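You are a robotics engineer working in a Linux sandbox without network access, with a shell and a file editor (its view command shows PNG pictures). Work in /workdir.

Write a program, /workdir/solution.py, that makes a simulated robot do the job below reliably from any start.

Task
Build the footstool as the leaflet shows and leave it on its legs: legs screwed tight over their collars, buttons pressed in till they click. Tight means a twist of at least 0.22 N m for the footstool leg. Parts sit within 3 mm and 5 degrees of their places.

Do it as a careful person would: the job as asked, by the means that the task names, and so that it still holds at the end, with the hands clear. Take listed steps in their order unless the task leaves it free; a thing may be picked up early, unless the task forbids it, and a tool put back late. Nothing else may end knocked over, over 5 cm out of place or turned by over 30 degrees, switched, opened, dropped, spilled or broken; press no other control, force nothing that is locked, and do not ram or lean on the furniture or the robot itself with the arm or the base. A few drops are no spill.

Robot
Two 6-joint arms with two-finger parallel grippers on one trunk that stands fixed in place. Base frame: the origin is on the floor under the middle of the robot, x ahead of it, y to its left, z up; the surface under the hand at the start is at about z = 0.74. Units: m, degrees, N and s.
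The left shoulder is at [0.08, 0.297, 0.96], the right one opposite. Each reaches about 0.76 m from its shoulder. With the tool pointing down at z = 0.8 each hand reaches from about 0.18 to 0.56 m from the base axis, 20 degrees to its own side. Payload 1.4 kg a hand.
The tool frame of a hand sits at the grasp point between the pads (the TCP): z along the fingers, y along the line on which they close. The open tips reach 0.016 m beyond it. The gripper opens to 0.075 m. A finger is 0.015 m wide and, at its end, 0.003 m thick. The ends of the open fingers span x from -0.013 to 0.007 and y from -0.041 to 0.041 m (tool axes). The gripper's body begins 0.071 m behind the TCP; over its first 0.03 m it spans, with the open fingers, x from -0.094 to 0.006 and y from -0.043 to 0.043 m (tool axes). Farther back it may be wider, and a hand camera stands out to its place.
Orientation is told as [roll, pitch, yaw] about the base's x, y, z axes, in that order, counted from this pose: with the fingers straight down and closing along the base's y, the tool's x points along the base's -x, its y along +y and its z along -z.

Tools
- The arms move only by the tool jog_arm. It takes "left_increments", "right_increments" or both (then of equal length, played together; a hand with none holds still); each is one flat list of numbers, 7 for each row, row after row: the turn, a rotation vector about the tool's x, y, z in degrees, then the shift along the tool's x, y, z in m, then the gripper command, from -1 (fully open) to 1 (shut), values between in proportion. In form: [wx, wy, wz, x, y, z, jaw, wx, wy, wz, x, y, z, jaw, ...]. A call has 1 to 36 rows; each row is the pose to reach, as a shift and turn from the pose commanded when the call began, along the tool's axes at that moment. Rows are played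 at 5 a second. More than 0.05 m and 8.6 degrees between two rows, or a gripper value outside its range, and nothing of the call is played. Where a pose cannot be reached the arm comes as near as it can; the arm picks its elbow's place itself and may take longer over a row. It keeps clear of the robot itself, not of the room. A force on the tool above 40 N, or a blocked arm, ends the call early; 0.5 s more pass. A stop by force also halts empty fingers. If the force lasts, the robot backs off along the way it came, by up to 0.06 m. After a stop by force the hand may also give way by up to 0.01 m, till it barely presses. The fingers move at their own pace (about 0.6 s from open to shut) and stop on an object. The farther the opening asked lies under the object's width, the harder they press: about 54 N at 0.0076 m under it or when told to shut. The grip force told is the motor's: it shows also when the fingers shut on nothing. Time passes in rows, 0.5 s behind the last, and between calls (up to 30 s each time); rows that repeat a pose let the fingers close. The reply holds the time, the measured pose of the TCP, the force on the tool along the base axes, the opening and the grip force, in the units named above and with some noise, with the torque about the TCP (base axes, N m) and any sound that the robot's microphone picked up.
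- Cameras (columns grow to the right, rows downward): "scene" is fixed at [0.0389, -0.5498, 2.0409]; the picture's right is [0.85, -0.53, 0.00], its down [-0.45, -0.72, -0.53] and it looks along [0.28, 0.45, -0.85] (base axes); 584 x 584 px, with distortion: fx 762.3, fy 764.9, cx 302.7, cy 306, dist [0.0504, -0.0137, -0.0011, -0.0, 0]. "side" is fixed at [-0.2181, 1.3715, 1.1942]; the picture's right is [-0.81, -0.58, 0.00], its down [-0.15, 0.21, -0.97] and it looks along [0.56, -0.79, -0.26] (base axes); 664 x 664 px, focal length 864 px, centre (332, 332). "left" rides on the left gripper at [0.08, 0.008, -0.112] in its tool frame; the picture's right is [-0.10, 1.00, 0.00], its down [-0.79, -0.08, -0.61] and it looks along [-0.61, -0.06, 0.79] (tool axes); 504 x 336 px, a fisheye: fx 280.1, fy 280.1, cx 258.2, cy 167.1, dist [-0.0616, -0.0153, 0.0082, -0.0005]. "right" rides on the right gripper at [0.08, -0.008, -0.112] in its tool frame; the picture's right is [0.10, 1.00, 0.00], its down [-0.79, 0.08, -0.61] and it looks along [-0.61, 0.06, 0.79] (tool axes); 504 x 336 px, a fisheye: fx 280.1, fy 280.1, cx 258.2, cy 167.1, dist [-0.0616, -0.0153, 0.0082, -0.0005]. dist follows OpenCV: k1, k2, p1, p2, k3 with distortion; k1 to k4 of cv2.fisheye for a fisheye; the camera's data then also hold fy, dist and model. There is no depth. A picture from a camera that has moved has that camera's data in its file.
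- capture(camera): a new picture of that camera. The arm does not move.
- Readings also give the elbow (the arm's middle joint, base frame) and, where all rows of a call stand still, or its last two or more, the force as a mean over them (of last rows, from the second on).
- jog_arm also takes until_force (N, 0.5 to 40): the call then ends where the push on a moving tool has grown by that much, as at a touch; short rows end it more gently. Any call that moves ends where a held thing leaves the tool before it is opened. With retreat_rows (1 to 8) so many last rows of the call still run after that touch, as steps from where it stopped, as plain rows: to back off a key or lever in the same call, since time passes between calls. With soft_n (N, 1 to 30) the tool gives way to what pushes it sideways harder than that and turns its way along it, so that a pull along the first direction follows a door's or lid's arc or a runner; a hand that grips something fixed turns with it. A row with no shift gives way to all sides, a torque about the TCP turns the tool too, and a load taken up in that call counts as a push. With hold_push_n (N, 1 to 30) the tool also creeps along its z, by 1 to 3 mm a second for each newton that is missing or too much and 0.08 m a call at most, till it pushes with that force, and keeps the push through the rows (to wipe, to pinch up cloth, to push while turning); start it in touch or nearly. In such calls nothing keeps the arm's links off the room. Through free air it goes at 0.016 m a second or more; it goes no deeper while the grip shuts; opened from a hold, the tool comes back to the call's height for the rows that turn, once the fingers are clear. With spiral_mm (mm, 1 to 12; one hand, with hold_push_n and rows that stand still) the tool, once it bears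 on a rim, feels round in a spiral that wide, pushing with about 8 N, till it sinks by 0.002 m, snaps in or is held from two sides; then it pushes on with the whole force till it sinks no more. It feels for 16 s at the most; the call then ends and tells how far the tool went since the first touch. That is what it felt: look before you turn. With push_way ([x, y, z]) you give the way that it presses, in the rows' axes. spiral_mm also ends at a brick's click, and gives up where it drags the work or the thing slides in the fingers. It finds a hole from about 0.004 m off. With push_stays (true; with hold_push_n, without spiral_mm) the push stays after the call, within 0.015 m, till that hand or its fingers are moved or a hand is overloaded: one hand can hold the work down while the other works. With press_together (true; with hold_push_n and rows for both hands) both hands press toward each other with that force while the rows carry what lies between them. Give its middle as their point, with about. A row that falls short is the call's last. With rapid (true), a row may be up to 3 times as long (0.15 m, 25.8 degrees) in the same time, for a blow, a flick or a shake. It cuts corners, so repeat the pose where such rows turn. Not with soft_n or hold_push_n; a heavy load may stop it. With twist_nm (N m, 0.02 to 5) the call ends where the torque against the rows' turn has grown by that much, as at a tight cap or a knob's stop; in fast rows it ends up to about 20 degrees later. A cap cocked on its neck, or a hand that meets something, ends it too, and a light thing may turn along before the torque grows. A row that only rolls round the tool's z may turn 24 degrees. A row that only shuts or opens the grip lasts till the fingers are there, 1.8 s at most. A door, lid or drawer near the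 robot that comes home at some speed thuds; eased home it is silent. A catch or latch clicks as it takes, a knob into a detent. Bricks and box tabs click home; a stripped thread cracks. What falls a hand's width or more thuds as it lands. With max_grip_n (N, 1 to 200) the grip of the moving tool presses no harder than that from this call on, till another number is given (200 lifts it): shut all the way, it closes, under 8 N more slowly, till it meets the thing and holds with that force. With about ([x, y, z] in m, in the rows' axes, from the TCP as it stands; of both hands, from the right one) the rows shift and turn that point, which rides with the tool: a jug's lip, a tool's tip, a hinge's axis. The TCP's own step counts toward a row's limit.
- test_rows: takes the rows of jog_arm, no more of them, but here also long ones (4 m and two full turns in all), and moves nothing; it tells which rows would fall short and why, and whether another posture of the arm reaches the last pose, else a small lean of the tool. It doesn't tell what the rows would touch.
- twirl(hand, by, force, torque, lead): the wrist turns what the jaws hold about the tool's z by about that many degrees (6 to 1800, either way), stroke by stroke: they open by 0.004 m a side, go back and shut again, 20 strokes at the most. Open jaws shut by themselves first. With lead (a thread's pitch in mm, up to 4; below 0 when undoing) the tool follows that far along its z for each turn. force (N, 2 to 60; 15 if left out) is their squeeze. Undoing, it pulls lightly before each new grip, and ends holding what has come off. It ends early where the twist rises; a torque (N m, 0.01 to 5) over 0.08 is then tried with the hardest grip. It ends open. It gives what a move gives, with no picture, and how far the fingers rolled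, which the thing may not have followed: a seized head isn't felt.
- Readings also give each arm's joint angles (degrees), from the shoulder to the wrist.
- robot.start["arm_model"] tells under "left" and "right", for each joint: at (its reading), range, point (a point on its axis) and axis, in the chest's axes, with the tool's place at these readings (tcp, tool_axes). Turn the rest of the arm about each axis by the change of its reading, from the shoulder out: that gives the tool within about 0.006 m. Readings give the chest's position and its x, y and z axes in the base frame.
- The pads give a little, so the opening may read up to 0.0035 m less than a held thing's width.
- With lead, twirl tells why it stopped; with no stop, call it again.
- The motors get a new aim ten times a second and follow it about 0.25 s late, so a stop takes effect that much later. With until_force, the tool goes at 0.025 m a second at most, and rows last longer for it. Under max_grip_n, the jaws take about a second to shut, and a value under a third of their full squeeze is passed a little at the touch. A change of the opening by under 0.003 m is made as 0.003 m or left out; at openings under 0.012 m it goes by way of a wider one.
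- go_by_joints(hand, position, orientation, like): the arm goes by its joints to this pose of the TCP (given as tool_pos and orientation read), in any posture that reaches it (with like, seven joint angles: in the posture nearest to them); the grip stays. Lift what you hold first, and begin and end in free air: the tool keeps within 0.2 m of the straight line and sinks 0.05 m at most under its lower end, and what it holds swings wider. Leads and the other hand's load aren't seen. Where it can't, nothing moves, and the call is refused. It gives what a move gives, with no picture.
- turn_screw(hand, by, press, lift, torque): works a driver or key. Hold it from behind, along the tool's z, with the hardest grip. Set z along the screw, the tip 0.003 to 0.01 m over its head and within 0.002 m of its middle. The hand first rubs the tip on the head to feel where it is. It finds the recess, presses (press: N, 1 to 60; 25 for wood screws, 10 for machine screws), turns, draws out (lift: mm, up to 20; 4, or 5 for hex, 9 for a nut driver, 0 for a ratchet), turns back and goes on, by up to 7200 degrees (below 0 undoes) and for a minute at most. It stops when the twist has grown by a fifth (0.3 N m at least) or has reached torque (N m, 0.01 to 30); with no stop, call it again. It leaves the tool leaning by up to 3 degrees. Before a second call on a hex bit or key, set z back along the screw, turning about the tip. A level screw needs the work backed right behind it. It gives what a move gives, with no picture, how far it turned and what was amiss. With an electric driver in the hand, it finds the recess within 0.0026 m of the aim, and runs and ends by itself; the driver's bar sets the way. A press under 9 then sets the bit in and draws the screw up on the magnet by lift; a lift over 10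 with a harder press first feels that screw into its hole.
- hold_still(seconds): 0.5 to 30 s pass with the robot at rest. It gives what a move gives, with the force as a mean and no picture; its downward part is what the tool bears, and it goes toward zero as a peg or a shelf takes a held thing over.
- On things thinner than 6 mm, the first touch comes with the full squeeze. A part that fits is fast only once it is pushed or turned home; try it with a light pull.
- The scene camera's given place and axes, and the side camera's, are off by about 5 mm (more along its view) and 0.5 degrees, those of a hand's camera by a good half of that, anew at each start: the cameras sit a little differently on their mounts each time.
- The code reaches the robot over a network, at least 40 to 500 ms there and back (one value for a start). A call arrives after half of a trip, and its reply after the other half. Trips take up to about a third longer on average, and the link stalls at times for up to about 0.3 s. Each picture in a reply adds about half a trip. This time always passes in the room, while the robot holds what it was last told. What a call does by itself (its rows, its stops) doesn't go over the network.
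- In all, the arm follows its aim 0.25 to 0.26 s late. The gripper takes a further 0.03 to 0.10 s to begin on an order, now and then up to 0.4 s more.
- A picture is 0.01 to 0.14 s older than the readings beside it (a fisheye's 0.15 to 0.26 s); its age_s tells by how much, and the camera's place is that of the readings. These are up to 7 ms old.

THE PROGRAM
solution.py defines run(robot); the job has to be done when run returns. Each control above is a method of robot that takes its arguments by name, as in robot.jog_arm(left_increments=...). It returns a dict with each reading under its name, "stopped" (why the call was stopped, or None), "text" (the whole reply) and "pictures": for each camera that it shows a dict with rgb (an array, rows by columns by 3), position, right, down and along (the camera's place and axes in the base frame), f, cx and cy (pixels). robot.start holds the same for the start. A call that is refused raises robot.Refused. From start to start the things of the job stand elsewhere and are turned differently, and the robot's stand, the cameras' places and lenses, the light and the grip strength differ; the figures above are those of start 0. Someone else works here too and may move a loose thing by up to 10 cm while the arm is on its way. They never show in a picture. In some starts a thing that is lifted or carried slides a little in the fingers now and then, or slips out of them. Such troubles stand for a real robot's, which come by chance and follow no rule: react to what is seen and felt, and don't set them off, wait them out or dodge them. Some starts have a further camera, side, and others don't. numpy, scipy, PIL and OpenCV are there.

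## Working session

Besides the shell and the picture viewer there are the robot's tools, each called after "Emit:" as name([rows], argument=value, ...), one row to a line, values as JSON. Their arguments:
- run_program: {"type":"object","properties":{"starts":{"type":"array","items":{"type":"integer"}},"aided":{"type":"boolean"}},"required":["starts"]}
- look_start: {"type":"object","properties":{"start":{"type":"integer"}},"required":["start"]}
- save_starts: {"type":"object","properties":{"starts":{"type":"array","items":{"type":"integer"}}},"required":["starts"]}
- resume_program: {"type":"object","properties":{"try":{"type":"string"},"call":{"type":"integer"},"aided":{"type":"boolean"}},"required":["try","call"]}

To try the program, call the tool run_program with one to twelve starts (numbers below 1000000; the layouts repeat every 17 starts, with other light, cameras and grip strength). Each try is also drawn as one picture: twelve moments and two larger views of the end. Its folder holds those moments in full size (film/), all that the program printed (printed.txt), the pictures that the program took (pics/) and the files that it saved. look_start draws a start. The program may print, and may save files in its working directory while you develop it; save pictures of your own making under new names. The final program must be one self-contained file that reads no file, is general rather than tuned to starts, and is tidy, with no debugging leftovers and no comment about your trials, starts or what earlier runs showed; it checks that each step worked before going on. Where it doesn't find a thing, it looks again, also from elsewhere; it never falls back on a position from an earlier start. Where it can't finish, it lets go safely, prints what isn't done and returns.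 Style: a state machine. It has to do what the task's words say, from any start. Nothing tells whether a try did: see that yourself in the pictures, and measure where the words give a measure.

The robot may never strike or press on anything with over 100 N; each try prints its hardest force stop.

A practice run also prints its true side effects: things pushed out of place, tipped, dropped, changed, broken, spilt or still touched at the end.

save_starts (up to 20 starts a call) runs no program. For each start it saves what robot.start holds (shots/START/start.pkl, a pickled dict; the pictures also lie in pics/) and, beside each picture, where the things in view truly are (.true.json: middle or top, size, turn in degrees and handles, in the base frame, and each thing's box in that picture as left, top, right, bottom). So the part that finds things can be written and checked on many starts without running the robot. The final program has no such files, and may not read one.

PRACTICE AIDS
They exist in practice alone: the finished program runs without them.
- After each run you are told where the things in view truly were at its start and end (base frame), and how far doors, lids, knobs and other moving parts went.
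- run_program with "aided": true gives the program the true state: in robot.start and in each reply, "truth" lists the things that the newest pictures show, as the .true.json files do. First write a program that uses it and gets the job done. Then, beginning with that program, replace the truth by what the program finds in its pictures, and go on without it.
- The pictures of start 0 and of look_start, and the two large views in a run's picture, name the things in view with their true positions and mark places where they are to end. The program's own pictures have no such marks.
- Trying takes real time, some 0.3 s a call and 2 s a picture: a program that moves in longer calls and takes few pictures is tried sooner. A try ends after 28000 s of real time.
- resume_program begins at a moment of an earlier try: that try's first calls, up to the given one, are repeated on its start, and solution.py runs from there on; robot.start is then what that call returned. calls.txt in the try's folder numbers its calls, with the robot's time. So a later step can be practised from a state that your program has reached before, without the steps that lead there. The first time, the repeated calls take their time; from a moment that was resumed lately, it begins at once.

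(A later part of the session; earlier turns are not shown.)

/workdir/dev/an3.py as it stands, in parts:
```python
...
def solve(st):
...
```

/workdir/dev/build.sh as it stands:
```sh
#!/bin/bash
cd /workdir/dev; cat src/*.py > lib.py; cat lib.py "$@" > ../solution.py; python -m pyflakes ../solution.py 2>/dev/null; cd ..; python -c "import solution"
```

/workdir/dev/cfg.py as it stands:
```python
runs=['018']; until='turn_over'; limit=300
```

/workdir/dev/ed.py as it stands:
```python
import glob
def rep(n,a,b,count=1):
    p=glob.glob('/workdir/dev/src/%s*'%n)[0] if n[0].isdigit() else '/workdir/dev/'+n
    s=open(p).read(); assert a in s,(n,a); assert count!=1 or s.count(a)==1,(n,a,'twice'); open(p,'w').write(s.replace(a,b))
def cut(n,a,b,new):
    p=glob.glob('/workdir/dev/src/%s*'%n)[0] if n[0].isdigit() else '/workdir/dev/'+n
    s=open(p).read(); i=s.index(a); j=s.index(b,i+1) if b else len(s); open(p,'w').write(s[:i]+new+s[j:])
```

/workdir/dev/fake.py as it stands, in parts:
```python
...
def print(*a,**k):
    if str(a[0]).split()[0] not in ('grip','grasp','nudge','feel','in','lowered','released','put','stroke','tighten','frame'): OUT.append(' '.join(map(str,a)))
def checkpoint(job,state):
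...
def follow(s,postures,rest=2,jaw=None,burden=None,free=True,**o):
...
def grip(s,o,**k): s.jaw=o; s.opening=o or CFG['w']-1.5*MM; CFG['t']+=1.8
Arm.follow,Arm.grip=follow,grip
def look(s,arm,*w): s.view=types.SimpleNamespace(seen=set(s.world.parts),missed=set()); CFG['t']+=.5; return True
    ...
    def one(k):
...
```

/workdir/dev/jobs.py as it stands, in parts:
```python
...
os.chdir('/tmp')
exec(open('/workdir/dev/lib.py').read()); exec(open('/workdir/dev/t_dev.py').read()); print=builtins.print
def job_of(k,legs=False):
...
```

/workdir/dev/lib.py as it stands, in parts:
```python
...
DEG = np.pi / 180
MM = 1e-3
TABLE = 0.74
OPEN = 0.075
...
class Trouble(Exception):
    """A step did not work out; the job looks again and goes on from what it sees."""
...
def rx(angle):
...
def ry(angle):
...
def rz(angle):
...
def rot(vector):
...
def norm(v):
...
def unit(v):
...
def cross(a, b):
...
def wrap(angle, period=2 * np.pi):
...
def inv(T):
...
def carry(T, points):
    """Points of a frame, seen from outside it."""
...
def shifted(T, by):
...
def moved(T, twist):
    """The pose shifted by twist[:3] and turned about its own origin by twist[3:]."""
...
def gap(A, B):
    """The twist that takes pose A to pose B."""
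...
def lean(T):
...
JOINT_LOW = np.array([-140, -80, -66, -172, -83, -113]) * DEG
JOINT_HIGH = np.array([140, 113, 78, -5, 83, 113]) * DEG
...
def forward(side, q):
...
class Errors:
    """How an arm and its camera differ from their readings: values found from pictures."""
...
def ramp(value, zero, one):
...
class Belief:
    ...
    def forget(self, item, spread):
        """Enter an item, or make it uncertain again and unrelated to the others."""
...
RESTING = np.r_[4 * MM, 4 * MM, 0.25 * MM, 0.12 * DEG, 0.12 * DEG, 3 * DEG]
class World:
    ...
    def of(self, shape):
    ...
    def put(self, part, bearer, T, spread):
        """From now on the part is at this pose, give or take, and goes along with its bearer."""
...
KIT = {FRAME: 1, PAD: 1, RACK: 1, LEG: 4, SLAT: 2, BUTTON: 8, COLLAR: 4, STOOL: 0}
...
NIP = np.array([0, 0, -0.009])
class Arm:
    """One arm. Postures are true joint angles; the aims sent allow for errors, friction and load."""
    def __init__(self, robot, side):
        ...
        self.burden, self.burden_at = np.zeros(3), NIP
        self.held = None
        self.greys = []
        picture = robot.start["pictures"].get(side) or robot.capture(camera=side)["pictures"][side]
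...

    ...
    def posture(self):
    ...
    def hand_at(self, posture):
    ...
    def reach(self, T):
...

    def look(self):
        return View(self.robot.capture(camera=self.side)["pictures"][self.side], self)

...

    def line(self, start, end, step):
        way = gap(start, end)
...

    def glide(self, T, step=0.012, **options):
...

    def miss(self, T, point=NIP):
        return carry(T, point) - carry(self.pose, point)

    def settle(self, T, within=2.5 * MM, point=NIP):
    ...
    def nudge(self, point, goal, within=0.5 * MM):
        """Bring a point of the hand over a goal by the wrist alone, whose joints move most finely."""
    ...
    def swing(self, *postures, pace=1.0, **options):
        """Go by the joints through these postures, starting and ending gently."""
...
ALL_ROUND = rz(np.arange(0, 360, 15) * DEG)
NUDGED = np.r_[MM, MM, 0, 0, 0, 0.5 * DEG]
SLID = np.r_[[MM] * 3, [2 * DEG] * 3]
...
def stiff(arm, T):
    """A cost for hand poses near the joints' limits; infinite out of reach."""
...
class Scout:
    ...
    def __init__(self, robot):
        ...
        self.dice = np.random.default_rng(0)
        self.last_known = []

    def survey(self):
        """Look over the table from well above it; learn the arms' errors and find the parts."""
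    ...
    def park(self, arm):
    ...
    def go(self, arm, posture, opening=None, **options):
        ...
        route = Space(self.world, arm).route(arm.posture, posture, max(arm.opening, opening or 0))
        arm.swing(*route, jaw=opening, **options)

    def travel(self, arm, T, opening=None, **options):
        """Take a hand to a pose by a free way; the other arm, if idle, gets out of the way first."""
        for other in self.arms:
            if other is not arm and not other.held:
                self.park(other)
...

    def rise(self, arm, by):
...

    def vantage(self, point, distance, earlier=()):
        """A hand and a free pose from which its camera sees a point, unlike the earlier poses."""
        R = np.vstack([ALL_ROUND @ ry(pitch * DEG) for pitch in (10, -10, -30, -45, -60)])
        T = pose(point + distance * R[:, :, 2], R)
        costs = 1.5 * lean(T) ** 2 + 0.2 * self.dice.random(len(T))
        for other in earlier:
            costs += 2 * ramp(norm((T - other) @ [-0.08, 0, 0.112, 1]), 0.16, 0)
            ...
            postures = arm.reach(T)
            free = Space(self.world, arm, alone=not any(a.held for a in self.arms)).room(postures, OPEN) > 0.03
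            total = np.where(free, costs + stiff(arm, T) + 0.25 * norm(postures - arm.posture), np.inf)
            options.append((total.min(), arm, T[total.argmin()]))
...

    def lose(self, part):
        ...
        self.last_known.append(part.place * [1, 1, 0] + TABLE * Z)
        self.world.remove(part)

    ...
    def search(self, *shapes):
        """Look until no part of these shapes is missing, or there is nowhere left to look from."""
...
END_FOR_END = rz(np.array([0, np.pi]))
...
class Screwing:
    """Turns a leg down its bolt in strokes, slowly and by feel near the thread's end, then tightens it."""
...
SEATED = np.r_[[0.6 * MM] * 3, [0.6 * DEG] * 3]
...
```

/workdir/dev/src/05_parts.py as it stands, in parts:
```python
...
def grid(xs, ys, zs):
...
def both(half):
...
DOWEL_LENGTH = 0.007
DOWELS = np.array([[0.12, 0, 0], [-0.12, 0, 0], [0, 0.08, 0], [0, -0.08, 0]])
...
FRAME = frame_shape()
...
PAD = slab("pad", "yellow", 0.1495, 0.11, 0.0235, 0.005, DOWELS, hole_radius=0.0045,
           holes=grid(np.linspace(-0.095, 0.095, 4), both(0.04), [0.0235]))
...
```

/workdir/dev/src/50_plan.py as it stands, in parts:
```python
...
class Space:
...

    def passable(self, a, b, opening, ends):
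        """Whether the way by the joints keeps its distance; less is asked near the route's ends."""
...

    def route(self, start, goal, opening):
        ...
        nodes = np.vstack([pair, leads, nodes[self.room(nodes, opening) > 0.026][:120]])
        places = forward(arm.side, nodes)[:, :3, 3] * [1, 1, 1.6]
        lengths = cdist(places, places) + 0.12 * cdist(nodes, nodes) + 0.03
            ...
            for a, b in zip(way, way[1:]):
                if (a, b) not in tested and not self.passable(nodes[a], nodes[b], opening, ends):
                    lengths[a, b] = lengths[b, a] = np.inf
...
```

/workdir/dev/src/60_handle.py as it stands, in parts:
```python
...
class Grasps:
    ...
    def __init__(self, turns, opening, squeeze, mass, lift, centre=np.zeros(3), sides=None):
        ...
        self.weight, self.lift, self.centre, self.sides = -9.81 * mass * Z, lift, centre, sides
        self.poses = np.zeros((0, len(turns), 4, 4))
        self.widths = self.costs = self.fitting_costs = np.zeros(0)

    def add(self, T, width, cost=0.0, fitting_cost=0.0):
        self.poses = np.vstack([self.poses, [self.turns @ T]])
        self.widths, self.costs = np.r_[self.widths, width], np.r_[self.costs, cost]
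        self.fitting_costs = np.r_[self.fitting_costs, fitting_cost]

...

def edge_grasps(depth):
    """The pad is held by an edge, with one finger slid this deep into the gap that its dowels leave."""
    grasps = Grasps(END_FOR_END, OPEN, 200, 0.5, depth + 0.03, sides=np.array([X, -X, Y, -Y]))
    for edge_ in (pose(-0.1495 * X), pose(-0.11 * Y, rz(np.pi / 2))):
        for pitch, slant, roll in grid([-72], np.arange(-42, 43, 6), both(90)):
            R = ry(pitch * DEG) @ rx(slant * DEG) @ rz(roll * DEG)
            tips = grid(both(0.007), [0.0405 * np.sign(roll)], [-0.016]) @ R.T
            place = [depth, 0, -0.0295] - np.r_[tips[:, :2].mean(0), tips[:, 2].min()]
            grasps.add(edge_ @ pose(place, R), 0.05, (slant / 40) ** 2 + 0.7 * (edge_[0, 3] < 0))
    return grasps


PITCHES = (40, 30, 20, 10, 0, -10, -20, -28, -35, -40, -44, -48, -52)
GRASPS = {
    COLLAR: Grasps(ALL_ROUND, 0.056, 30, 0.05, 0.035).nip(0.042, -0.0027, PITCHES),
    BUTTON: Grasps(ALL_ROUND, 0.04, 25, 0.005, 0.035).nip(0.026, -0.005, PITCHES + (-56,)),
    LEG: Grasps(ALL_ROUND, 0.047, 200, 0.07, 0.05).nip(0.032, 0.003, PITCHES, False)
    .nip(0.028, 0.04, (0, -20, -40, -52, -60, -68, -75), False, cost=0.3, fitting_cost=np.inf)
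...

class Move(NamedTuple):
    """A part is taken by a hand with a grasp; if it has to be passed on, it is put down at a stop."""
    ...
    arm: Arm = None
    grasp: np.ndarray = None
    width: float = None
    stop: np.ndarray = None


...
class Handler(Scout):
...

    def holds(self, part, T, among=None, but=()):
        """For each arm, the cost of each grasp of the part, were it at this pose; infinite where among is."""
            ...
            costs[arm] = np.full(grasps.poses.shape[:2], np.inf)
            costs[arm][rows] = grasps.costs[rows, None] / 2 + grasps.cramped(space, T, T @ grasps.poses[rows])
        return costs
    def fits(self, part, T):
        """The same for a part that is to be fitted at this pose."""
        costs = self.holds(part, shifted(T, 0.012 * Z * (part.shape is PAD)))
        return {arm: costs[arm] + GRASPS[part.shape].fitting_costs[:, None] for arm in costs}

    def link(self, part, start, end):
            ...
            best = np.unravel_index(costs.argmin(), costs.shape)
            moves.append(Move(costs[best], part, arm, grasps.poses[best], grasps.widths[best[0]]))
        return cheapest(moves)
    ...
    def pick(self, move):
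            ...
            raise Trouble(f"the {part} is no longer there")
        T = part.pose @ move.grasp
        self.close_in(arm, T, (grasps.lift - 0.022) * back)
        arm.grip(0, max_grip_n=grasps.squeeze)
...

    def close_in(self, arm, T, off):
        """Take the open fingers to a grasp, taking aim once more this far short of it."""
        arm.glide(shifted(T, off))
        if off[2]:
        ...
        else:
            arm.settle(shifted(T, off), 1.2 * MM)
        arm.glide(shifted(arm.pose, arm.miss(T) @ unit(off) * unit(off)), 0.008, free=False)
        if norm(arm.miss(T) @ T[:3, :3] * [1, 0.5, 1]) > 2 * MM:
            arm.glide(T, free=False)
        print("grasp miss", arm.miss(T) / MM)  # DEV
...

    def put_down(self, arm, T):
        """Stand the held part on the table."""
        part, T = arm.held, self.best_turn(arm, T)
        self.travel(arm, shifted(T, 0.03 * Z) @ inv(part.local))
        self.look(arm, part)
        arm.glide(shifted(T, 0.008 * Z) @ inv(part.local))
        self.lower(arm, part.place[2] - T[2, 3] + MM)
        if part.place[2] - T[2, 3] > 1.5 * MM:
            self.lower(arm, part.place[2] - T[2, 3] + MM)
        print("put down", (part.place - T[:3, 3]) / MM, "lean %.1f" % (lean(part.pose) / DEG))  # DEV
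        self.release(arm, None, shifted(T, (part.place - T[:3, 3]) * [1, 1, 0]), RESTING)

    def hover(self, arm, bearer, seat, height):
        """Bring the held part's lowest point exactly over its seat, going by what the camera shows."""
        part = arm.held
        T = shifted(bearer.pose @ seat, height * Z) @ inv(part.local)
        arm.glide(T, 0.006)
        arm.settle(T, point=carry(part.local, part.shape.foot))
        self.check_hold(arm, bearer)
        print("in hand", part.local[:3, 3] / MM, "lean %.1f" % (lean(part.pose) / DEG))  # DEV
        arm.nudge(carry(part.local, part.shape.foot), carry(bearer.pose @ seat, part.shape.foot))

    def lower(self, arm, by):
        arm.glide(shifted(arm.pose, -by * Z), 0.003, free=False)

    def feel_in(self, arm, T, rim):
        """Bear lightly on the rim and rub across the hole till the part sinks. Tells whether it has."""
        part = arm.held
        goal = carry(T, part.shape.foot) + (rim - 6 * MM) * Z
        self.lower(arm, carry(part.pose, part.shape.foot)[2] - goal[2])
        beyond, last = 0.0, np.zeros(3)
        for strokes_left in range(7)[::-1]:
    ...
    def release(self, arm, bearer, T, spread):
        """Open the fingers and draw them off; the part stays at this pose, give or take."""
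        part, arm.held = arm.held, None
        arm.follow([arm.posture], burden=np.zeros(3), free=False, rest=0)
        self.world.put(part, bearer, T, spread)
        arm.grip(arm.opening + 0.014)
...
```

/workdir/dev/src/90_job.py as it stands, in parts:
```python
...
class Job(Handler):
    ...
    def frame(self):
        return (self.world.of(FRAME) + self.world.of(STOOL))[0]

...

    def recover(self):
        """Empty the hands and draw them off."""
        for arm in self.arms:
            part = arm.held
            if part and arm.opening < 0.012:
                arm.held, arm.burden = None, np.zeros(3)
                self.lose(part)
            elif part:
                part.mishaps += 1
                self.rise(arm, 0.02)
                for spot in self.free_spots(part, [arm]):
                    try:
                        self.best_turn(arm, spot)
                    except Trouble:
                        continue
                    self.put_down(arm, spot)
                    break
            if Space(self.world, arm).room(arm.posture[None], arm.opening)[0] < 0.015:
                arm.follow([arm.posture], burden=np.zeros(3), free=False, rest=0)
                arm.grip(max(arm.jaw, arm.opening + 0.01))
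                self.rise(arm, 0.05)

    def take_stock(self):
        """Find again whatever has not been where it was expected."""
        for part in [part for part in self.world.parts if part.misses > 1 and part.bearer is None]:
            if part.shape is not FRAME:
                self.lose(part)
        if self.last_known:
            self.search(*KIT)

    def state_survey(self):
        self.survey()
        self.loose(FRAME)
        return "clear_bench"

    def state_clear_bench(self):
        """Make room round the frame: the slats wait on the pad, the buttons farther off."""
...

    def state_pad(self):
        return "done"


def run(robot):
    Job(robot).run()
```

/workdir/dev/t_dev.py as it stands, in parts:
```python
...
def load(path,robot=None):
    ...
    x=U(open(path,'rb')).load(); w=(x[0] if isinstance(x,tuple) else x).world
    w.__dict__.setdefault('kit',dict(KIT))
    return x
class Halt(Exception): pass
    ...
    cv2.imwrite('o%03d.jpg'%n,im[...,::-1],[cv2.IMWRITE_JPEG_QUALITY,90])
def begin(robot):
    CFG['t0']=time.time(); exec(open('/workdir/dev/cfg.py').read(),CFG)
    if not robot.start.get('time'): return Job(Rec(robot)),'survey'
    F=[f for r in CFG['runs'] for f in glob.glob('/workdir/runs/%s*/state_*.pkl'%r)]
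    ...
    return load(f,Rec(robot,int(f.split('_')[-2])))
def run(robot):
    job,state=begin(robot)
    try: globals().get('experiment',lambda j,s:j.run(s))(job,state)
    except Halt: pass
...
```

```bash
cd /workdir/dev; python - <<'E'
from ed import *
cut('50','    def passable(','        places = forward(arm.side, nodes)','''    def passable(self, a, b, opening):
        """Whether the way by the joints keeps its distance; less is asked near an end that has less."""
        postures = np.linspace(a, b, int(np.abs(b - a) @ [0.5, 0.4, 0.3, 0.2, 0.15, 0.1] / 0.02) + 3)
        places, room = forward(self.arm.side, postures)[:, :3, 3], self.room(postures, opening)
        asked = (room[[0, -1]] - 3 * MM + 0.15 * cdist(places, places[[0, -1]])).min(1)
        return np.all(room >= np.minimum(asked, 0.022))

    def leads(self, posture, opening):
        """Postures by way of which the arm may get clear from this one."""
        arm, T = self.arm, self.arm.hand_at(posture)
        leads = np.vstack([arm.reach(shifted(T, by * ways_off(arm, T))) for by in (0.04, 0.08, 0.13)]
                          + [posture - np.eye(6)[1] * raised * DEG for raised in (12, 24, 40)])
        return leads[self.room(leads, opening) > np.clip(0.7 * self.room(posture[None], opening), 0, 0.022)]

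    def route(self, start, goal, opening):
        """Postures that lead to the goal without touching anything."""
        arm = self.arm
        zero = arm.errors.values[Errors.ZERO]
        start = np.clip(start, JOINT_LOW + zero + 4 * DEG, JOINT_HIGH + zero - 2 * DEG)
        if self.passable(start, goal, opening):
            return [goal]
        dice = np.random.default_rng(0)
        nodes = start + dice.choice([0, 0, 0.25, 0.5, 0.75, 1, 1], (500, 1)) * (goal - start)
        nodes += dice.uniform(0.1, 1, (500, 1)) * dice.normal([0, -12, -15, 0, 0, 0], [20, 20, 20, 25, 10, 20], (500, 6)) * DEG
        nodes = np.vstack([start, goal, self.leads(start, opening), self.leads(goal, opening),
                           nodes[self.room(nodes, opening) > 0.026][:120]])
''')
rep('50','nodes[b], opening, ends)','nodes[b], opening)')
# ---- scout
rep('55','''        self.last_known = []

    def survey''','''        self.last_known, self.watcher = [], None

    def survey''')
rep('55','''        arm.swing(*route, jaw=opening, **options)''','''        arm.swing(*route, jaw=opening, pace=arm.pace(), **options)''')
rep('55','''            if other is not arm and not other.held:''','''            if other not in (arm, self.watcher) and not other.held:''')
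rep('55','''    def vantage(self, point, distance, earlier=()):''','''    def vantage(self, point, distance, earlier=(), shunned=()):''')
rep('55','''            free = Space(self.world, arm, alone=not any(a.held for a in self.arms)).room(postures, OPEN) > 0.03
''','''            space = Space(self.world, arm, alone=not any(a.held for a in self.arms))
            space.bodies += shunned
            free = space.room(postures, OPEN) > 0.03
''')
rep('55','''        R = np.vstack([ALL_ROUND @ ry(pitch * DEG) for pitch in (10, -10, -30, -45, -60)])
        T = pose(point + distance * R[:, :, 2], R)
        costs = 1.5 * lean(T) ** 2 + 0.2 * self.dice.random(len(T))
''','''        R = np.vstack([ALL_ROUND @ ry(pitch * DEG) for pitch in (10, -10, -30, -45, -60, -75)])
        T = np.vstack([pose(point + (distance + more) * R[:, :, 2], R) for more in (0, 0.05, 0.1, 0.16)])
        costs = 1.5 * lean(T) ** 2 + 10 * norm(T[:, :3, 3] - point) + 0.2 * self.dice.random(len(T))
''')
rep('55','self.world.remove(part)','self.world.lose(part)')
rep('40','''    def look(self):''','''    def pace(self):
        """A heavy load is moved slowly."""
        return 1 - 0.6 * ramp(norm(self.burden), 1, 6)

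    def look(self):''')
# ---- grasps
rep('60','''        self.poses = np.zeros((0, len(turns), 4, 4))
''','''        self.poses = self.seats = np.zeros((0, len(turns), 4, 4))
''')
rep('60','''    def add(self, T, width, cost=0.0, fitting_cost=0.0):
        self.poses = np.vstack([self.poses, [self.turns @ T]])
''','''    def add(self, T, width, cost=0.0, fitting_cost=0.0, seat=None):
        """Enter a grasp. Its seat is the hand's pose once the part is held, where that differs."""
        self.poses = np.vstack([self.poses, [self.turns @ T]])
        self.seats = np.vstack([self.seats, [self.turns @ (T if seat is None else seat)]])
''')
cut('60','def edge_grasps(','\n\nPITCHES','''def edge_grasps(depth):
    """The pad is held by an edge, with one finger slid this deep into the gap that its dowels leave."""
    def hand(pitch, slant, roll, aside, opening, level):
        R = ry(pitch * DEG) @ rx(slant * DEG) @ rz(roll * DEG)
        tips = grid(both(0.007), [(opening / 2 + 0.003) * np.sign(roll)], [-0.016]) @ R.T
        return pose([depth, aside, level] - np.r_[tips[:, :2].mean(0), tips[:, 2].min()], R)

    grasps = Grasps(END_FOR_END, OPEN, 200, 0.5, depth + 0.028, sides=np.array([X, -X, Y, -Y]))
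    for side, asides, cost in ((pose(-0.1495 * X), [-0.06, 0, 0.06], 1.0),
                               (pose(-0.11 * Y, rz(np.pi / 2)), [-0.1, -0.06, 0, 0.06, 0.1], 0.0)):
        for slant, roll, aside in grid(np.arange(-50, 51, 10), both(90), asides):
            for pitch, steep in ((-71, 0), (-65, 3)):
                grasps.add(side @ hand(pitch, slant, roll, aside, OPEN, -0.0295), 0.047,
                           cost + steep + (slant / 40) ** 2 + (aside / 0.065) ** 2,
                           seat=side @ hand(-90, slant, roll, aside, 0.047, -0.0265))
    return grasps
''')
rep('60','''    grasp: np.ndarray = None
''','''    grasp: np.ndarray = None
    seat: np.ndarray = None
''')
rep('60','grasps.poses[best], grasps.widths','grasps.poses[best], grasps.seats[best], grasps.widths')
rep('60','among=None, but=()):','among=None, but=(), held=False):')
rep('60','''            costs[arm][rows] = grasps.costs[rows, None] / 2 + grasps.cramped(space, T, T @ grasps.poses[rows])''','''            hands = T @ (grasps.seats if held else grasps.poses)[rows]
            costs[arm][rows] = grasps.costs[rows, None] / 2 + grasps.cramped(space, T, hands)''')
rep('60','(part.shape is PAD)))\n        return','(part.shape is PAD)), held=True)\n        return')
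cut('60','        T = part.pose @ move.grasp\n','    def close_in','''        self.close_in(arm, part.pose @ move.grasp, (grasps.lift - 0.022) * back)
        arm.move, arm.origin, arm.heard = move, part.pose, []
        if part.shape is PAD:
            self.scoop(move, back)
        T = part.pose @ move.seat
        arm.grip(0, max_grip_n=grasps.squeeze)
        print("grip", arm.opening, arm.reply[arm.side + "_grip_force"])  # DEV
        if abs(arm.opening + 1.5 * MM - move.width) > 4.5 * MM:
            world.put(part, None, arm.origin, RESTING)
            raise Trouble(f"the fingers missed the {part}")
        aside = (inv(arm.pose) @ T)[1, 3] * arm.pose[:3, 1]
        world.put(part, arm, arm.pose @ inv(move.seat) if part.shape is PAD else shifted(part.pose, -aside), np.zeros(6))
        world.belief.forget(part, IN_HAND)
        arm.held, arm.burden_at = part, carry(part.local, grasps.centre)
        self.bear(arm, 0.8 * grasps.weight)
        arm.glide(shifted(arm.pose, 0.035 * Z), 0.012 * arm.pace(), burden=grasps.weight, partly=True)
        print("lifted", gap(arm.origin, part.pose) / U6, arm.force, arm.sag / DEG)  # DEV
        self.check_hold(arm)
        print("seen", gap(arm.origin, part.pose) / U6)  # DEV
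        part.mishaps -= 1

    def bear(self, arm, burden):
        """Take up a weight or give it up, little by little, without moving."""
        rows = int(norm(burden - arm.burden) / 1.5)
        if rows:
            arm.follow([arm.posture] * rows, burden=burden, free=False, rest=0)

    def scoop(self, move, back):
        """With one finger under the pad's edge, tip the pad until it lies flat on that finger."""
        move.arm.burden_at = NIP
        move.part.local = tipped(move.part.pose, back)
        T = shifted(move.part.pose @ move.seat, -0.014 * Z - 0.008 * back)
        move.arm.glide(T, 0.006, burden=0.45 * GRASPS[PAD].weight, free=False, partly=True)

''')
rep('60','''class Move(NamedTuple):''','''def tipped(T, side):
    """The pose of a pad that lay at T and is raised at one side, so that the opposite edge bears on the table."""
    heel = T[:3, 3] - side * (PAD.corners @ T[:3, :3].T @ side).max() - 0.0235 * Z
    return pose(heel - DOWEL_LENGTH * Z, rot(14 * DEG * cross(side, Z))) @ shifted(T, -heel)


class Move(NamedTuple):''')
rep('60','''        arm.glide(shifted(arm.pose, arm.miss(T) @ unit(off) * unit(off)), 0.008, free=False)''','''        arm.glide(shifted(arm.pose, arm.miss(T) @ unit(off) * unit(off) - bearing * Z), 0.008, free=False)''')
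rep('60','''    def close_in(self, arm, T, off):
        """Take the open fingers to a grasp, taking aim once more this far short of it."""
''','''    def close_in(self, arm, T, off, bearing):
        """Take the open fingers to a grasp, taking aim once more this far short of it. They may bear on the table."""
''')
rep('60','''            arm.settle(shifted(T, off), 1.2 * MM)
''','''            arm.settle(shifted(T, off), 1.5 * MM)
        if bearing:
            self.lower(arm, bearing)
''')
rep('60','(grasps.lift - 0.022) * back)','(grasps.lift - 0.022) * back, 5 * MM * (part.shape is PAD))')
rep('60','''        if norm(arm.miss(T) @ T[:3, :3] * [1, 0.5, 1]) > 2 * MM:
            arm.glide(T, free=False)''','''        if norm(arm.miss(T) @ T[:3, :3] * [1, 0.5, 1]) > 2 * MM:
            arm.glide(shifted(T, -bearing * Z), free=False)''')
cut('40','    def line(self','    def miss(','''    def glide(self, T, step=0.012, partly=False, **options):
        """Go straight to a pose; if it need be reached only partly, as near as the joints allow."""
        start, zero = self.pose, self.errors.values[Errors.ZERO]
        way = gap(start, T)
        count = int(max(norm(way[:3]), 0.2 * norm(way[3:])) / step) + 1
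        postures = self.reach(np.array([moved(start, way * (i + 1) / count) for i in range(count)]))
        if not np.isfinite(postures).all() or self.room(postures[-1]) < (-10 if partly else -1) * DEG:
            raise Trouble(f"the {self.side} arm cannot reach {np.round(T[:3, 3], 3)}")
        self.follow(np.clip(postures, JOINT_LOW + zero, JOINT_HIGH + zero), **options)

''')
rep('40','        self.held = None\n','        self.held = self.move = self.origin = None\n')
cut('60','    def put_down(','    def hover(','''    def put_down(self, arm, T):
        """Stand the held part on the table."""
        if arm.held.shape is PAD:
            return self.lay_pad(arm, T)
        part, T = arm.held, self.best_turn(arm, T)
        self.travel(arm, shifted(T, 0.03 * Z) @ inv(part.local))
        if self.look(arm, part):
            arm.glide(shifted(T, (0.008 + 0.04 * part.shape.radius) * Z) @ inv(part.local), 0.012 * arm.pace(), partly=True)
        height = np.inf
        while 1.5 * MM < part.place[2] - T[2, 3] < height - 2.5 * MM:
            height = part.place[2] - T[2, 3]
            self.lower(arm, min(height + MM, 0.012))
        print("put down", gap(T, part.pose) / U6, arm.force)  # DEV
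        self.release(arm, None, moved(T, gap(T, part.pose) * [1, 1, 0, 0, 0, 1]), RESTING)

    def lay_pad(self, arm, T):
        """Lay the pad on the table by the motions that picked it up, in reverse."""
        pad, grasps = arm.held, GRASPS[PAD]
        lies = T @ grasps.turns
        T = lies[grasps.cramped(Space(self.world, arm, alone=True), T, lies @ arm.move.grasp).argmin()]
        back = grasps.way_back(T, T @ arm.move.grasp)
        self.travel(arm, shifted(tipped(T, back), 0.03 * Z) @ inv(pad.local))
        self.lower(arm, 0.035)
        self.bear(arm, 0.45 * grasps.weight)
        arm.grip(OPEN)
        arm.held = None
        self.world.put(pad, None, T, RESTING * [2, 2, 2, 1, 1, 1])
        arm.glide(T @ arm.move.grasp, 0.006, burden=np.zeros(3), free=False, partly=True)
        arm.glide(shifted(T @ arm.move.grasp, grasps.lift * back), free=False, partly=True)

''')
rep('60','0.003, free=False)\n\n    def feel_in','0.003, free=False, partly=True)\n\n    def feel_in')
rep('60','''        part, arm.held = arm.held, None
        arm.follow([arm.posture], burden=np.zeros(3), free=False, rest=0)
''','''        self.bear(arm, np.zeros(3))
        arm.follow([arm.posture], burden=np.zeros(3), free=False, rest=0)
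        part, arm.held = arm.held, None
''')
E
cat > src/75_pad.py <<'E'


# ---------------------------------------------------------------- fitting the pad

class Padding:
    """Sets the held pad's dowels into the frame's holes, while the other hand's camera looks on."""

    TILT = 1.5 * DEG

    def __init__(self, handler, arm, stool):
        self.handler, self.world, self.arm, self.pad, self.stool = handler, handler.world, arm, arm.held, stool
        lifted = handler.best_turn(arm, shifted(stool.pose @ SEATS[PAD][0], 0.012 * Z))
        self.seat = inv(stool.pose) @ shifted(lifted, -0.012 * Z)
        tips = DOWELS + PAD.foot
        self.dowel = tips[norm(carry(self.pad.local, tips) + 0.1 * inv(arm.pose)[:3, :3] @ -self.back(self.pad.pose)).argmax()]

    def back(self, T):
        return GRASPS[PAD].way_back(T, T @ inv(self.pad.local))

    def over_seat(self, height, tilt=0.0):
        """The hand's pose with the pad's far dowel this high over its seat, and the near side raised by a tilt."""
        T = shifted(self.stool.pose @ self.seat, height * Z)
        tip = carry(T, self.dowel)
        return pose(tip, rot(tilt * cross(self.back(T), Z))) @ shifted(T, -tip) @ inv(self.pad.local)

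    def post_watcher(self):
        handler, T = self.handler, self.stool.pose @ self.seat
        hand = arm_balls(self.arm, self.arm.reach(self.over_seat(0.03))[None], OPEN)[0][0, :-LINK_COUNT]
        shunned = [(PAD, shifted(T, 0.05 * Z)), obstacle(prism(hand, TABLE, T[2, 3] + 0.1))]
        watcher, post = handler.vantage(T[:3, 3] + 0.02 * Z, 0.16, shunned=shunned)
        handler.travel(watcher, post, OPEN)
        handler.watcher = watcher
        if not handler.look(watcher, self.stool):
            raise Trouble(f"the {self.stool} is not seen as expected")

    def watch(self):
        """Look with both cameras; the pad may droop in the fingers, which only the watcher sees."""
        handler, pad = self.handler, self.pad
        handler.look(self.arm, pad)
        if not handler.look(handler.watcher, pad):
            nip, hinge = carry(self.arm.pose, NIP), cross(self.back(pad.pose), Z)
            guesses = [pose(nip, rot(droop * DEG * hinge)) @ shifted(pad.pose, -nip) for droop in range(-12, 13, 2)]
            if not self.world.find_again(handler.view, pad, guesses, 2 * SLID):
                raise Trouble(f"the {pad} is not seen as expected")
        print("pad", gap(self.stool.pose @ self.seat, pad.pose) / U6, "in hand", gap(inv(self.arm.move.seat), pad.local) / U6, self.arm.force, true_gap(self))  # DEV

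    def hover(self):
        arm = self.arm
        for height in (0.022, 0.012, 0.012):
            self.watch()
            arm.settle(self.over_seat(height, self.TILT), MM, carry(self.pad.local, self.dowel))

    def rub(self, width):
        """Bear on the far dowel and zigzag across its hole; once it is in, the pad turns about it."""
        arm, start = self.arm, self.over_seat(2 * MM, self.TILT)
        along = unit(start[:3, 2] * [1, 1, 0])
        arm.glide(start, 0.003, burden=0.75 * GRASPS[PAD].weight, free=False)
        print("bearing", gap(self.stool.pose @ self.seat, self.pad.pose) / U6, true_gap(self))  # DEV
        phases = np.linspace(0, 2 * np.pi, 71)[1:, None]
        path = 3 * MM * np.sin(12 * phases) * along + width * np.sin(phases) * cross(Z, along)
        arm.follow(arm.reach(shifted(start, path)), free=False)
        print("rubbed", gap(self.stool.pose @ self.seat, self.pad.pose) / U6, true_gap(self))  # DEV
        arm.glide(self.over_seat(0.0), 0.003, burden=0.3 * GRASPS[PAD].weight, free=False)
        self.world.doubt(self.stool, NUDGED)

    def run(self):
        arm, pad = self.arm, self.pad
        self.post_watcher()
        self.handler.travel(arm, self.over_seat(0.045))
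        for width in (4 * MM, 6 * MM, 5 * MM, 8 * MM):
            self.hover()
            self.rub(width)
            self.watch()
            off = gap(self.stool.pose @ self.seat, pad.pose)
            if off[2] < 5 * MM and norm(off[:2]) < 3 * MM:
                self.handler.release(arm, self.stool, self.stool.pose @ self.seat, 2 * SEATED)
                return
            arm.glide(self.over_seat(0.02), 0.004, burden=GRASPS[PAD].weight)
        raise Trouble(f"the dowels of the {pad} do not go in")
E
python - <<'E'
from ed import *
cut('90','    def state_pad(self):','\n\ndef run(robot)','''    def state_pad(self):
        stool = self.frame
        arm = self.fetch(self.loose(PAD), stool.pose @ SEATS[PAD][0])
        pad = arm.held
        Padding(self, arm, stool).run()
        self.look(self.watcher, pad)
        print("pad lies", gap(SEATS[PAD][0], pad.local) / U6)  # DEV
        self.watcher = None
        self.world.unite(pad, FOOTSTOOL)
        return "buttons"

    def state_buttons(self):
        stool = self.frame
        for button in self.fitted(BUTTON):
            if not button.fast:
                self.thumb(button)
                return "buttons"
        seat = self.open_seat(BUTTON, stool)
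        if seat is None:
            return "stand_back"
        arm = self.fetch(self.loose(BUTTON), stool.pose @ seat)
        T = self.insert(arm, stool, seat, 0.011, 2 * MM)
        arm.grip(0, max_grip_n=200)
        arm.held.fast = self.press(arm, carry(arm.held.local, -0.008 * Z), (9, 13, 17))
        self.release(arm, stool, shifted(T, -2 * MM * Z * arm.held.fast), SEATED * [1, 1, 2, 3, 3, 1])
        return "buttons"

    def press(self, arm, point, forces):
        """Bear down at a point of the hand, harder and harder till there is a click. Tells whether there was."""
        T, arm.burden_at = arm.pose, point
        for force in forces:
            if not arm.clicked():
                arm.follow([arm.reach(T)] * 2, burden=force * Z, free=False)
                print("  press", force, arm.miss(T) / MM, arm.force)  # DEV
        arm.follow([arm.reach(T)] * 2, burden=np.zeros(3), free=False, rest=0)
        return arm.clicked()

    def thumb(self, button):
        """Press a button that stands in its hole home with the shut fingertips."""
        R = np.vstack([ALL_ROUND @ ry(pitch * DEG) for pitch in PITCHES])
        hands = pose(button.place + 0.011 * Z - R @ NIP, R)
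        costs = {arm: stiff(arm, shifted(hands, 0.03 * Z)) + stiff(arm, hands) + lean(hands) for arm in self.arms}
        arm = min(self.arms, key=lambda arm: costs[arm].min())
        hand = inv(button.pose) @ hands[costs[arm].argmin()]
        self.travel(arm, shifted(button.pose @ hand, 0.03 * Z), 0.0)
        if not self.look(arm, button):
            self.lose(button)
            raise Trouble(f"the {button} is not in its hole")
        arm.glide(shifted(button.pose @ hand, 5 * MM * Z))
        arm.nudge(NIP, button.place, MM)
        arm.heard = []
        self.lower(arm, 7 * MM)
        button.mishaps += 1
        button.fast = self.press(arm, NIP - 0.007 * Z, (10, 16, 22, 27)) or button.mishaps > 1
        self.rise(arm, 0.03)

    def state_stand_back(self):
        for arm in self.arms:
            self.park(arm)
        return "done"
''')
rep('40','''    def pace(self):''','''    def clicked(self):
        return any(word in sound for sound in self.heard for word in ("snap", "click"))

    def pace(self):''')
rep('90','(self.world.of(FRAME) + self.world.of(STOOL))[0]','self.loose(next(shape for shape in (FRAME, STOOL, FOOTSTOOL) if self.world.kit[shape]))[0]')
cut('90','    def recover(self):','    def state_survey','''    def recover(self):
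        """Empty the hands and draw them off."""
        self.watcher = None
        for arm in self.arms:
            part = arm.held
            if part and arm.opening < 0.012:
                arm.held, arm.burden = None, np.zeros(3)
                self.lose(part)
            elif part:
                part.mishaps += 1
                self.rise(arm, 0.02)
                self.put_back(arm)
            if Space(self.world, arm).room(arm.posture[None], arm.opening)[0] < 0.015:
                arm.follow([arm.posture], burden=np.zeros(3), free=False, rest=0)
                arm.grip(max(arm.jaw, arm.opening + 0.01))
                self.rise(arm, 0.05)

    def put_back(self, arm):
        """Put the held part down on a free spot, or else where it was taken from."""
        spots = [*self.free_spots(arm.held, [arm])] if arm.held.shape.radius < 0.1 else []
        for spot in spots + [arm.origin]:
            try:
                self.best_turn(arm, spot)
            except Trouble:
                continue
            break
        self.put_down(arm, spot)

    def take_stock(self):
        """Find again whatever has not been where it was expected."""
        for part in [part for part in self.world.parts if part.misses > 1 and part.bearer is None]:
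            self.lose(part)
        if self.last_known:
            self.search(*KIT)

''')
rep('t_dev.py',"def begin(robot):","""def true_of(robot,name):
    return [t for t in getattr(robot,'truth',None) or [] if name in t['name']]
def true_gap(s):
    a,b=true_of(s.arm.robot,'pad'),true_of(s.arm.robot,'frame')
    return 'true %s yaw %.0f tilt %s'%((np.array(a[0]['centre'])-b[0]['centre'])*1000,wrap(a[0]['yaw']-b[0]['yaw'],180),a[0].get('tilt')) if a and b else ''
def shortcut():
    # no collars, one stroke a leg
    SEATS[COLLAR]=SEATS[COLLAR][:0]
    up=[shifted(s,-0.0038*Z) for s in SEATS[LEG]]
    STOOL.__init__('stool',FRAME,[(LEG,s) for s in up]); FOOTSTOOL.__init__('footstool',PAD,[(sh,inv(SEATS[PAD][0])@T) for sh,T in STOOL.pieces])
    old=Screwing.stroke
    def stroke(s):
        old(s); s.leg.fast=s.leg.turned>190*DEG
    Screwing.stroke=stroke
def begin(robot):""")
rep('t_dev.py',"    if not robot.start.get('time')","    if CFG.get('short'): shortcut()\n    if not robot.start.get('time')")
rep('t_dev.py',"    w.__dict__.setdefault('kit',dict(KIT))\n","    w.kit={**KIT,**getattr(w,'kit',{})}; w.__dict__.setdefault('stranded',[]); (x[0] if isinstance(x,tuple) else x).__dict__.setdefault('watcher',None)\n")
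rep('fake.py',"'tighten','frame')","'tighten','frame','lifted','seen','pad','bearing','rubbed','press')")
rep('fake.py',"Arm.follow,Arm.grip=follow,grip","Arm.follow,Arm.grip=follow,grip; Arm.clicked=lambda s:True")
E
./build.sh t_dev.py; time python fake.py; cat > sum2.sh <<'E'
for k in ${@:-$(seq 0 16)}; do echo "--- $k buttons: $(grep '^fetch button' /tmp/dry$k.txt | awk '{printf "%s%.0f%s ",substr($7,1,1),$9,($12=="False"?"":"*")}') $(tail -1 /tmp/dry$k.txt)";  grep -v '^==\|^screw\|^fetch button\|^fetch collar\|^fetch leg\|shift button\|shift slat\|shift frame' /tmp/dry$k.txt | sed 's/ at .[^]]*]//;s/shift stool//;s/fetch //;s/ False//;s/cost //'| cut -c1-90 | uniq | head -9 | tr '\n' ';'; echo; done
E
bash sum2.sh
```

```text
--- 0 buttons:  == end cpu 17 t 891
 left 3.3 pitch 149 [0.54 0.4  0.84] -173; left 39.0 pitch 32 [0.42 0.31 0.89] 0;turn_over: the left arm cannot reach [0.53 0.39 0.97];turn_over: the left arm cannot reach [0.53 0.41 0.97];
--- 1 buttons:  == end cpu 22 t 892
 right 1.5 pitch 142 [0.42 0.19 0.84] -142; left 46.4 pitch 17 [0.42 0.19 0.89] 98;rest 45.987427791132525 [ 0.03  0.45  9.82 35.69];slat left 0.4 pitch 20;slats: no hand can bring the slat to its place;
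--- 2 buttons:  == end cpu 21 t 981
 right 3.3 pitch 136 [0.44 0.31 0.84] -165; left 39.2 pitch 32 [0.46 0.31 0.89] 128;rest 38.060946577424055 [ 0.17  0.71  2.11 35.07];slat left 0.7 pitch 28;slat left 2.1 pitch 35;pad: no hand can bring the pad to its place;
--- 3 buttons:  == end cpu 22 t 912
 right 0.8 pitch 149 [0.44 0.07 0.84] -173; left 36.6 pitch 26 [0.34 0.07 0.89] 98;rest 36.243438382682264 [ 0.02  0.29  0.35 35.58];slat left 0.3 pitch 20;pad: no hand can bring the pad to its place;
--- 4 buttons:  == end cpu 26 t 925
 right 0.9 pitch 149 [0.42 0.11 0.84] -173; left 36.6 pitch 26 [0.39 0.14 0.89] 105;rest 36.09167430003969 [ 0.02  0.3   0.39 35.39];slat left 0.3 pitch 20;slat left 0.4 pitch 20;pad: no hand can bring the pad to its place;
--- 5 buttons:  == end cpu 22 t 975
 right 1.4 pitch 136 [0.44 0.11 0.84] -150; left 39.3 pitch 17 [0.39 0.19 0.89] 82;rest 38.89229709609017 [ 0.    1.93  0.54 36.42];slat left 1.8 pitch 30;slat left 0.5 pitch 0;pad: no hand can bring the pad to its place;
--- 6 buttons:  == end cpu 26 t 922
 right 0.7 pitch 149 [0.42 0.02 0.84] 180; left 39.7 pitch 26 [0.32 0.04 0.89] 90;rest 39.20616888868424 [ 0.    0.83  0.33 38.05];slat left 0.3 pitch 20;slat left 0.6 pitch 0;pad: no hand can bring the pad to its place;
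--- 7 buttons:  == end cpu 23 t 1085
 right 1.6 pitch 136 [0.44 0.19 0.84] -135; left 37.0 pitch 17 [0.42 0.23 0.89] 120;rest 36.59896993615864 [ 0.    0.45  0.7  35.45];slat left 0.5 pitch 20;slat left 0.7 pitch 28;pad: no hand can bring the pad to its place;
--- 8 buttons:  == end cpu 25 t 1064
shift leg right 0.8 pitch 40 [ 0.34 -0.03  0.8 ] -0; right 1.1 pitch 142 [0.49 0.11 0.84] -165; left 37.8 pitch 26 [0.44 0.16 0.89] 82;rest 37.285063300977896 [ 0.05  0.5   0.43 36.3 ];slat left 0.4 pitch 10;slat left 0.5 pitch 10;pad: no hand can bring the pad to its place;
--- 9 buttons:  == end cpu 27 t 874
 right 1.5 pitch 142 [0.42 0.19 0.84] -142; left 38.0 pitch 17 [0.42 0.23 0.89] 128;rest 37.56490408306806 [ 0.05  0.66  0.59 36.27];slat left 0.6 pitch 20;pad: no hand can bring the pad to its place;
--- 10 buttons:  == end cpu 22 t 1007
 right 1.5 pitch 136 [0.46 0.16 0.84] -165; left 38.4 pitch 26 [0.39 0.16 0.89] 112;rest 37.93820767419946 [ 0.05  0.36  0.81 36.72];slat left 0.8 pitch 28;slat left 0.3 pitch 20;pad: no hand can bring the pad to its place;
--- 11 buttons:  == end cpu 27 t 852
 right 1.6 pitch 136 [0.56 0.02 0.84] -173; left 49.7 pitch 20 [0.42 0.26 0.89] 172;rest 48.97943172149741 [ 0.1   9.67  3.65 35.56];slats: no hand can bring the slat to its place;
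--- 12 buttons:  == end cpu 21 t 950
 right 1.3 pitch 136 [0.46 0.14 0.84] -142; left 37.5 pitch 17 [0.42 0.19 0.89] 105;rest 37.31164639027317 [ 0.01  0.65  0.64 36.01];slat left 0.7 pitch 20;slat left 0.6 pitch 20;pad: no hand can bring the pad to its place;
--- 13 buttons:  == end cpu 26 t 846
 right 1.2 pitch 142 [0.42 0.11 0.84] -173; left 42.7 pitch 26 [0.39 0.14 0.89] 158;rest 42.13849139376776 [ 0.05  0.33  5.05 36.71];slat left 0.4 pitch 20;slats: no hand can bring the slat to its place;
--- 14 buttons:  == end cpu 24 t 988
 right 1.2 pitch 142 [0.44 0.14 0.84] -165; left 38.1 pitch 26 [0.42 0.14 0.89] 82;rest 37.73104588639736 [ 0.02  0.79  1.25 35.68];slat left 1.3 pitch 10;slat left 0.9 pitch 20;pad: no hand can bring the pad to its place;
--- 15 buttons:  == end cpu 22 t 953
 right 1.3 pitch 142 [0.49 0.14 0.84] -158; left 37.1 pitch 26 [0.42 0.19 0.89] 172;rest 36.433247472127015 [ 0.08  0.32  0.41 35.63];slat left 0.4 pitch 20;slat left 0.3 pitch 20;pad: no hand can bring the pad to its place;
--- 16 buttons:  == end cpu 20 t 924
 right 2.3 pitch 136 [0.44 0.26 0.84] -158; left 36.7 pitch 26 [0.42 0.23 0.89] 120;rest 36.08254973240844 [ 0.    0.38  0.47 35.23];slat left 0.5 pitch 20;slat left 0.4 pitch 20;pad: no hand can bring the pad to its place;
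real	3m23.935s
user	6m29.675s
sys	0m4.386s
```

```bash
cd /workdir/dev; cat > tmp.py <<'E'
import pickle,numpy as np,cv2
ims=[]
for k,c in ((11,'scene'),(13,'scene'),(0,'side'),(15,'scene')):
    s=pickle.load(open('/workdir/shots/%d/start.pkl'%k,'rb')); p=s['pictures'][c]
    R=np.array([p['right'],p['down'],p['along']]); K=np.array([[p['f'],0,p['cx']],[0,p.get('fy',p['f']),p['cy']],[0,0,1.]])
    im=np.ascontiguousarray(p['rgb'][...,2::-1]); im=np.uint8(255*(im/255.)**.6)
    for z,col in ((.92,(0,0,255)),(.86,(0,255,255)),(.8,(0,255,0))):
        P=np.vstack([np.linspace([.172,-.45,z],[.172,.45,z],60),np.linspace([.172,-.45,z],[-.1,-.45,z],20),np.linspace([.172,.45,z],[-.1,.45,z],20)])
        u=cv2.projectPoints((P-p['position'])@R.T,np.zeros(3),np.zeros(3),K,np.array(p.get('dist',[0]*5),float))[0][:,0]
        for a in u: cv2.circle(im,(int(a[0]),int(a[1])),1,col,-1)
    ims.append(cv2.resize(im,(500,500)))
cv2.imwrite('/workdir/view/a.png',np.hstack(ims))
E
python tmp.py
```

```text
(no output)
```

View /workdir/view/a.png

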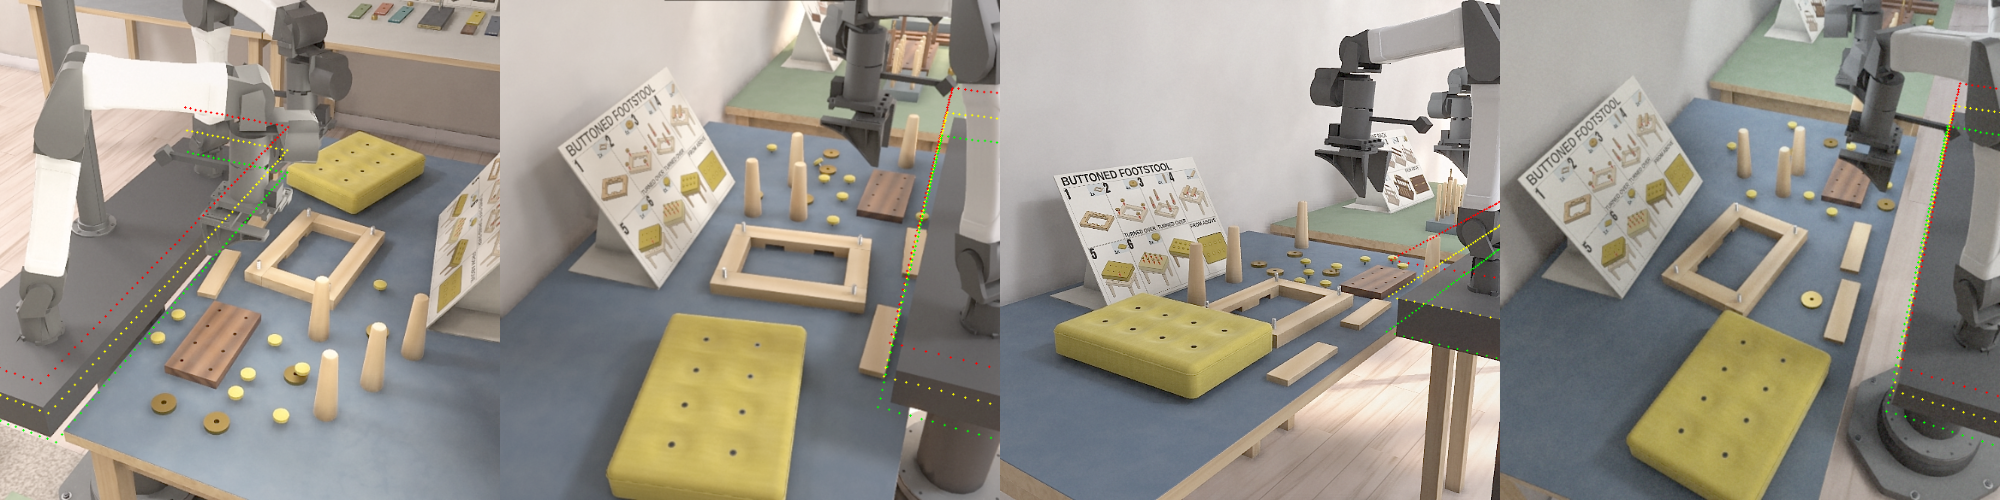

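```bash
cd /workdir/dev; cat > tmp.py <<'E'
import pickle,numpy as np,cv2
for pts in ([(388,372),(397,303),(412,372)],[(391,392),(397,325),(415,393)]):
    A=0;b=0;L=[]
    for (k,c),u in zip(((13,'scene'),(0,'side'),(15,'scene')),pts):
        p=pickle.load(open('/workdir/shots/%d/start.pkl'%k,'rb'))['pictures'][c]
        R=np.array([p['right'],p['down'],p['along']]); K=np.array([[p['f'],0,p['cx']],[0,p.get('fy',p['f']),p['cy']],[0,0,1.]])
        v=cv2.undistortPoints(np.array([[u]],float)*p['rgb'].shape[0]/500,K,np.array(p.get('dist',[0]*5),float))[0,0]
        d=np.r_[v,1]@R; d/=np.linalg.norm(d); M=np.eye(3)-np.outer(d,d); A=A+M; b=b+M@p['position']; L.append((M,np.array(p['position'])))
    x=np.linalg.solve(A,b); print(x.round(3),[round(np.linalg.norm(M@(x-p)),3) for M,p in L])
E
python tmp.py; python truth.py 2>/dev/null | grep -i '^11\|^13\|^1 ' | cut -c1-420
```

```text
[0.163 0.412 0.843] [np.float64(0.01), np.float64(0.01), np.float64(0.019)]
[0.153 0.425 0.813] [np.float64(0.008), np.float64(0.013), np.float64(0.02)]
```

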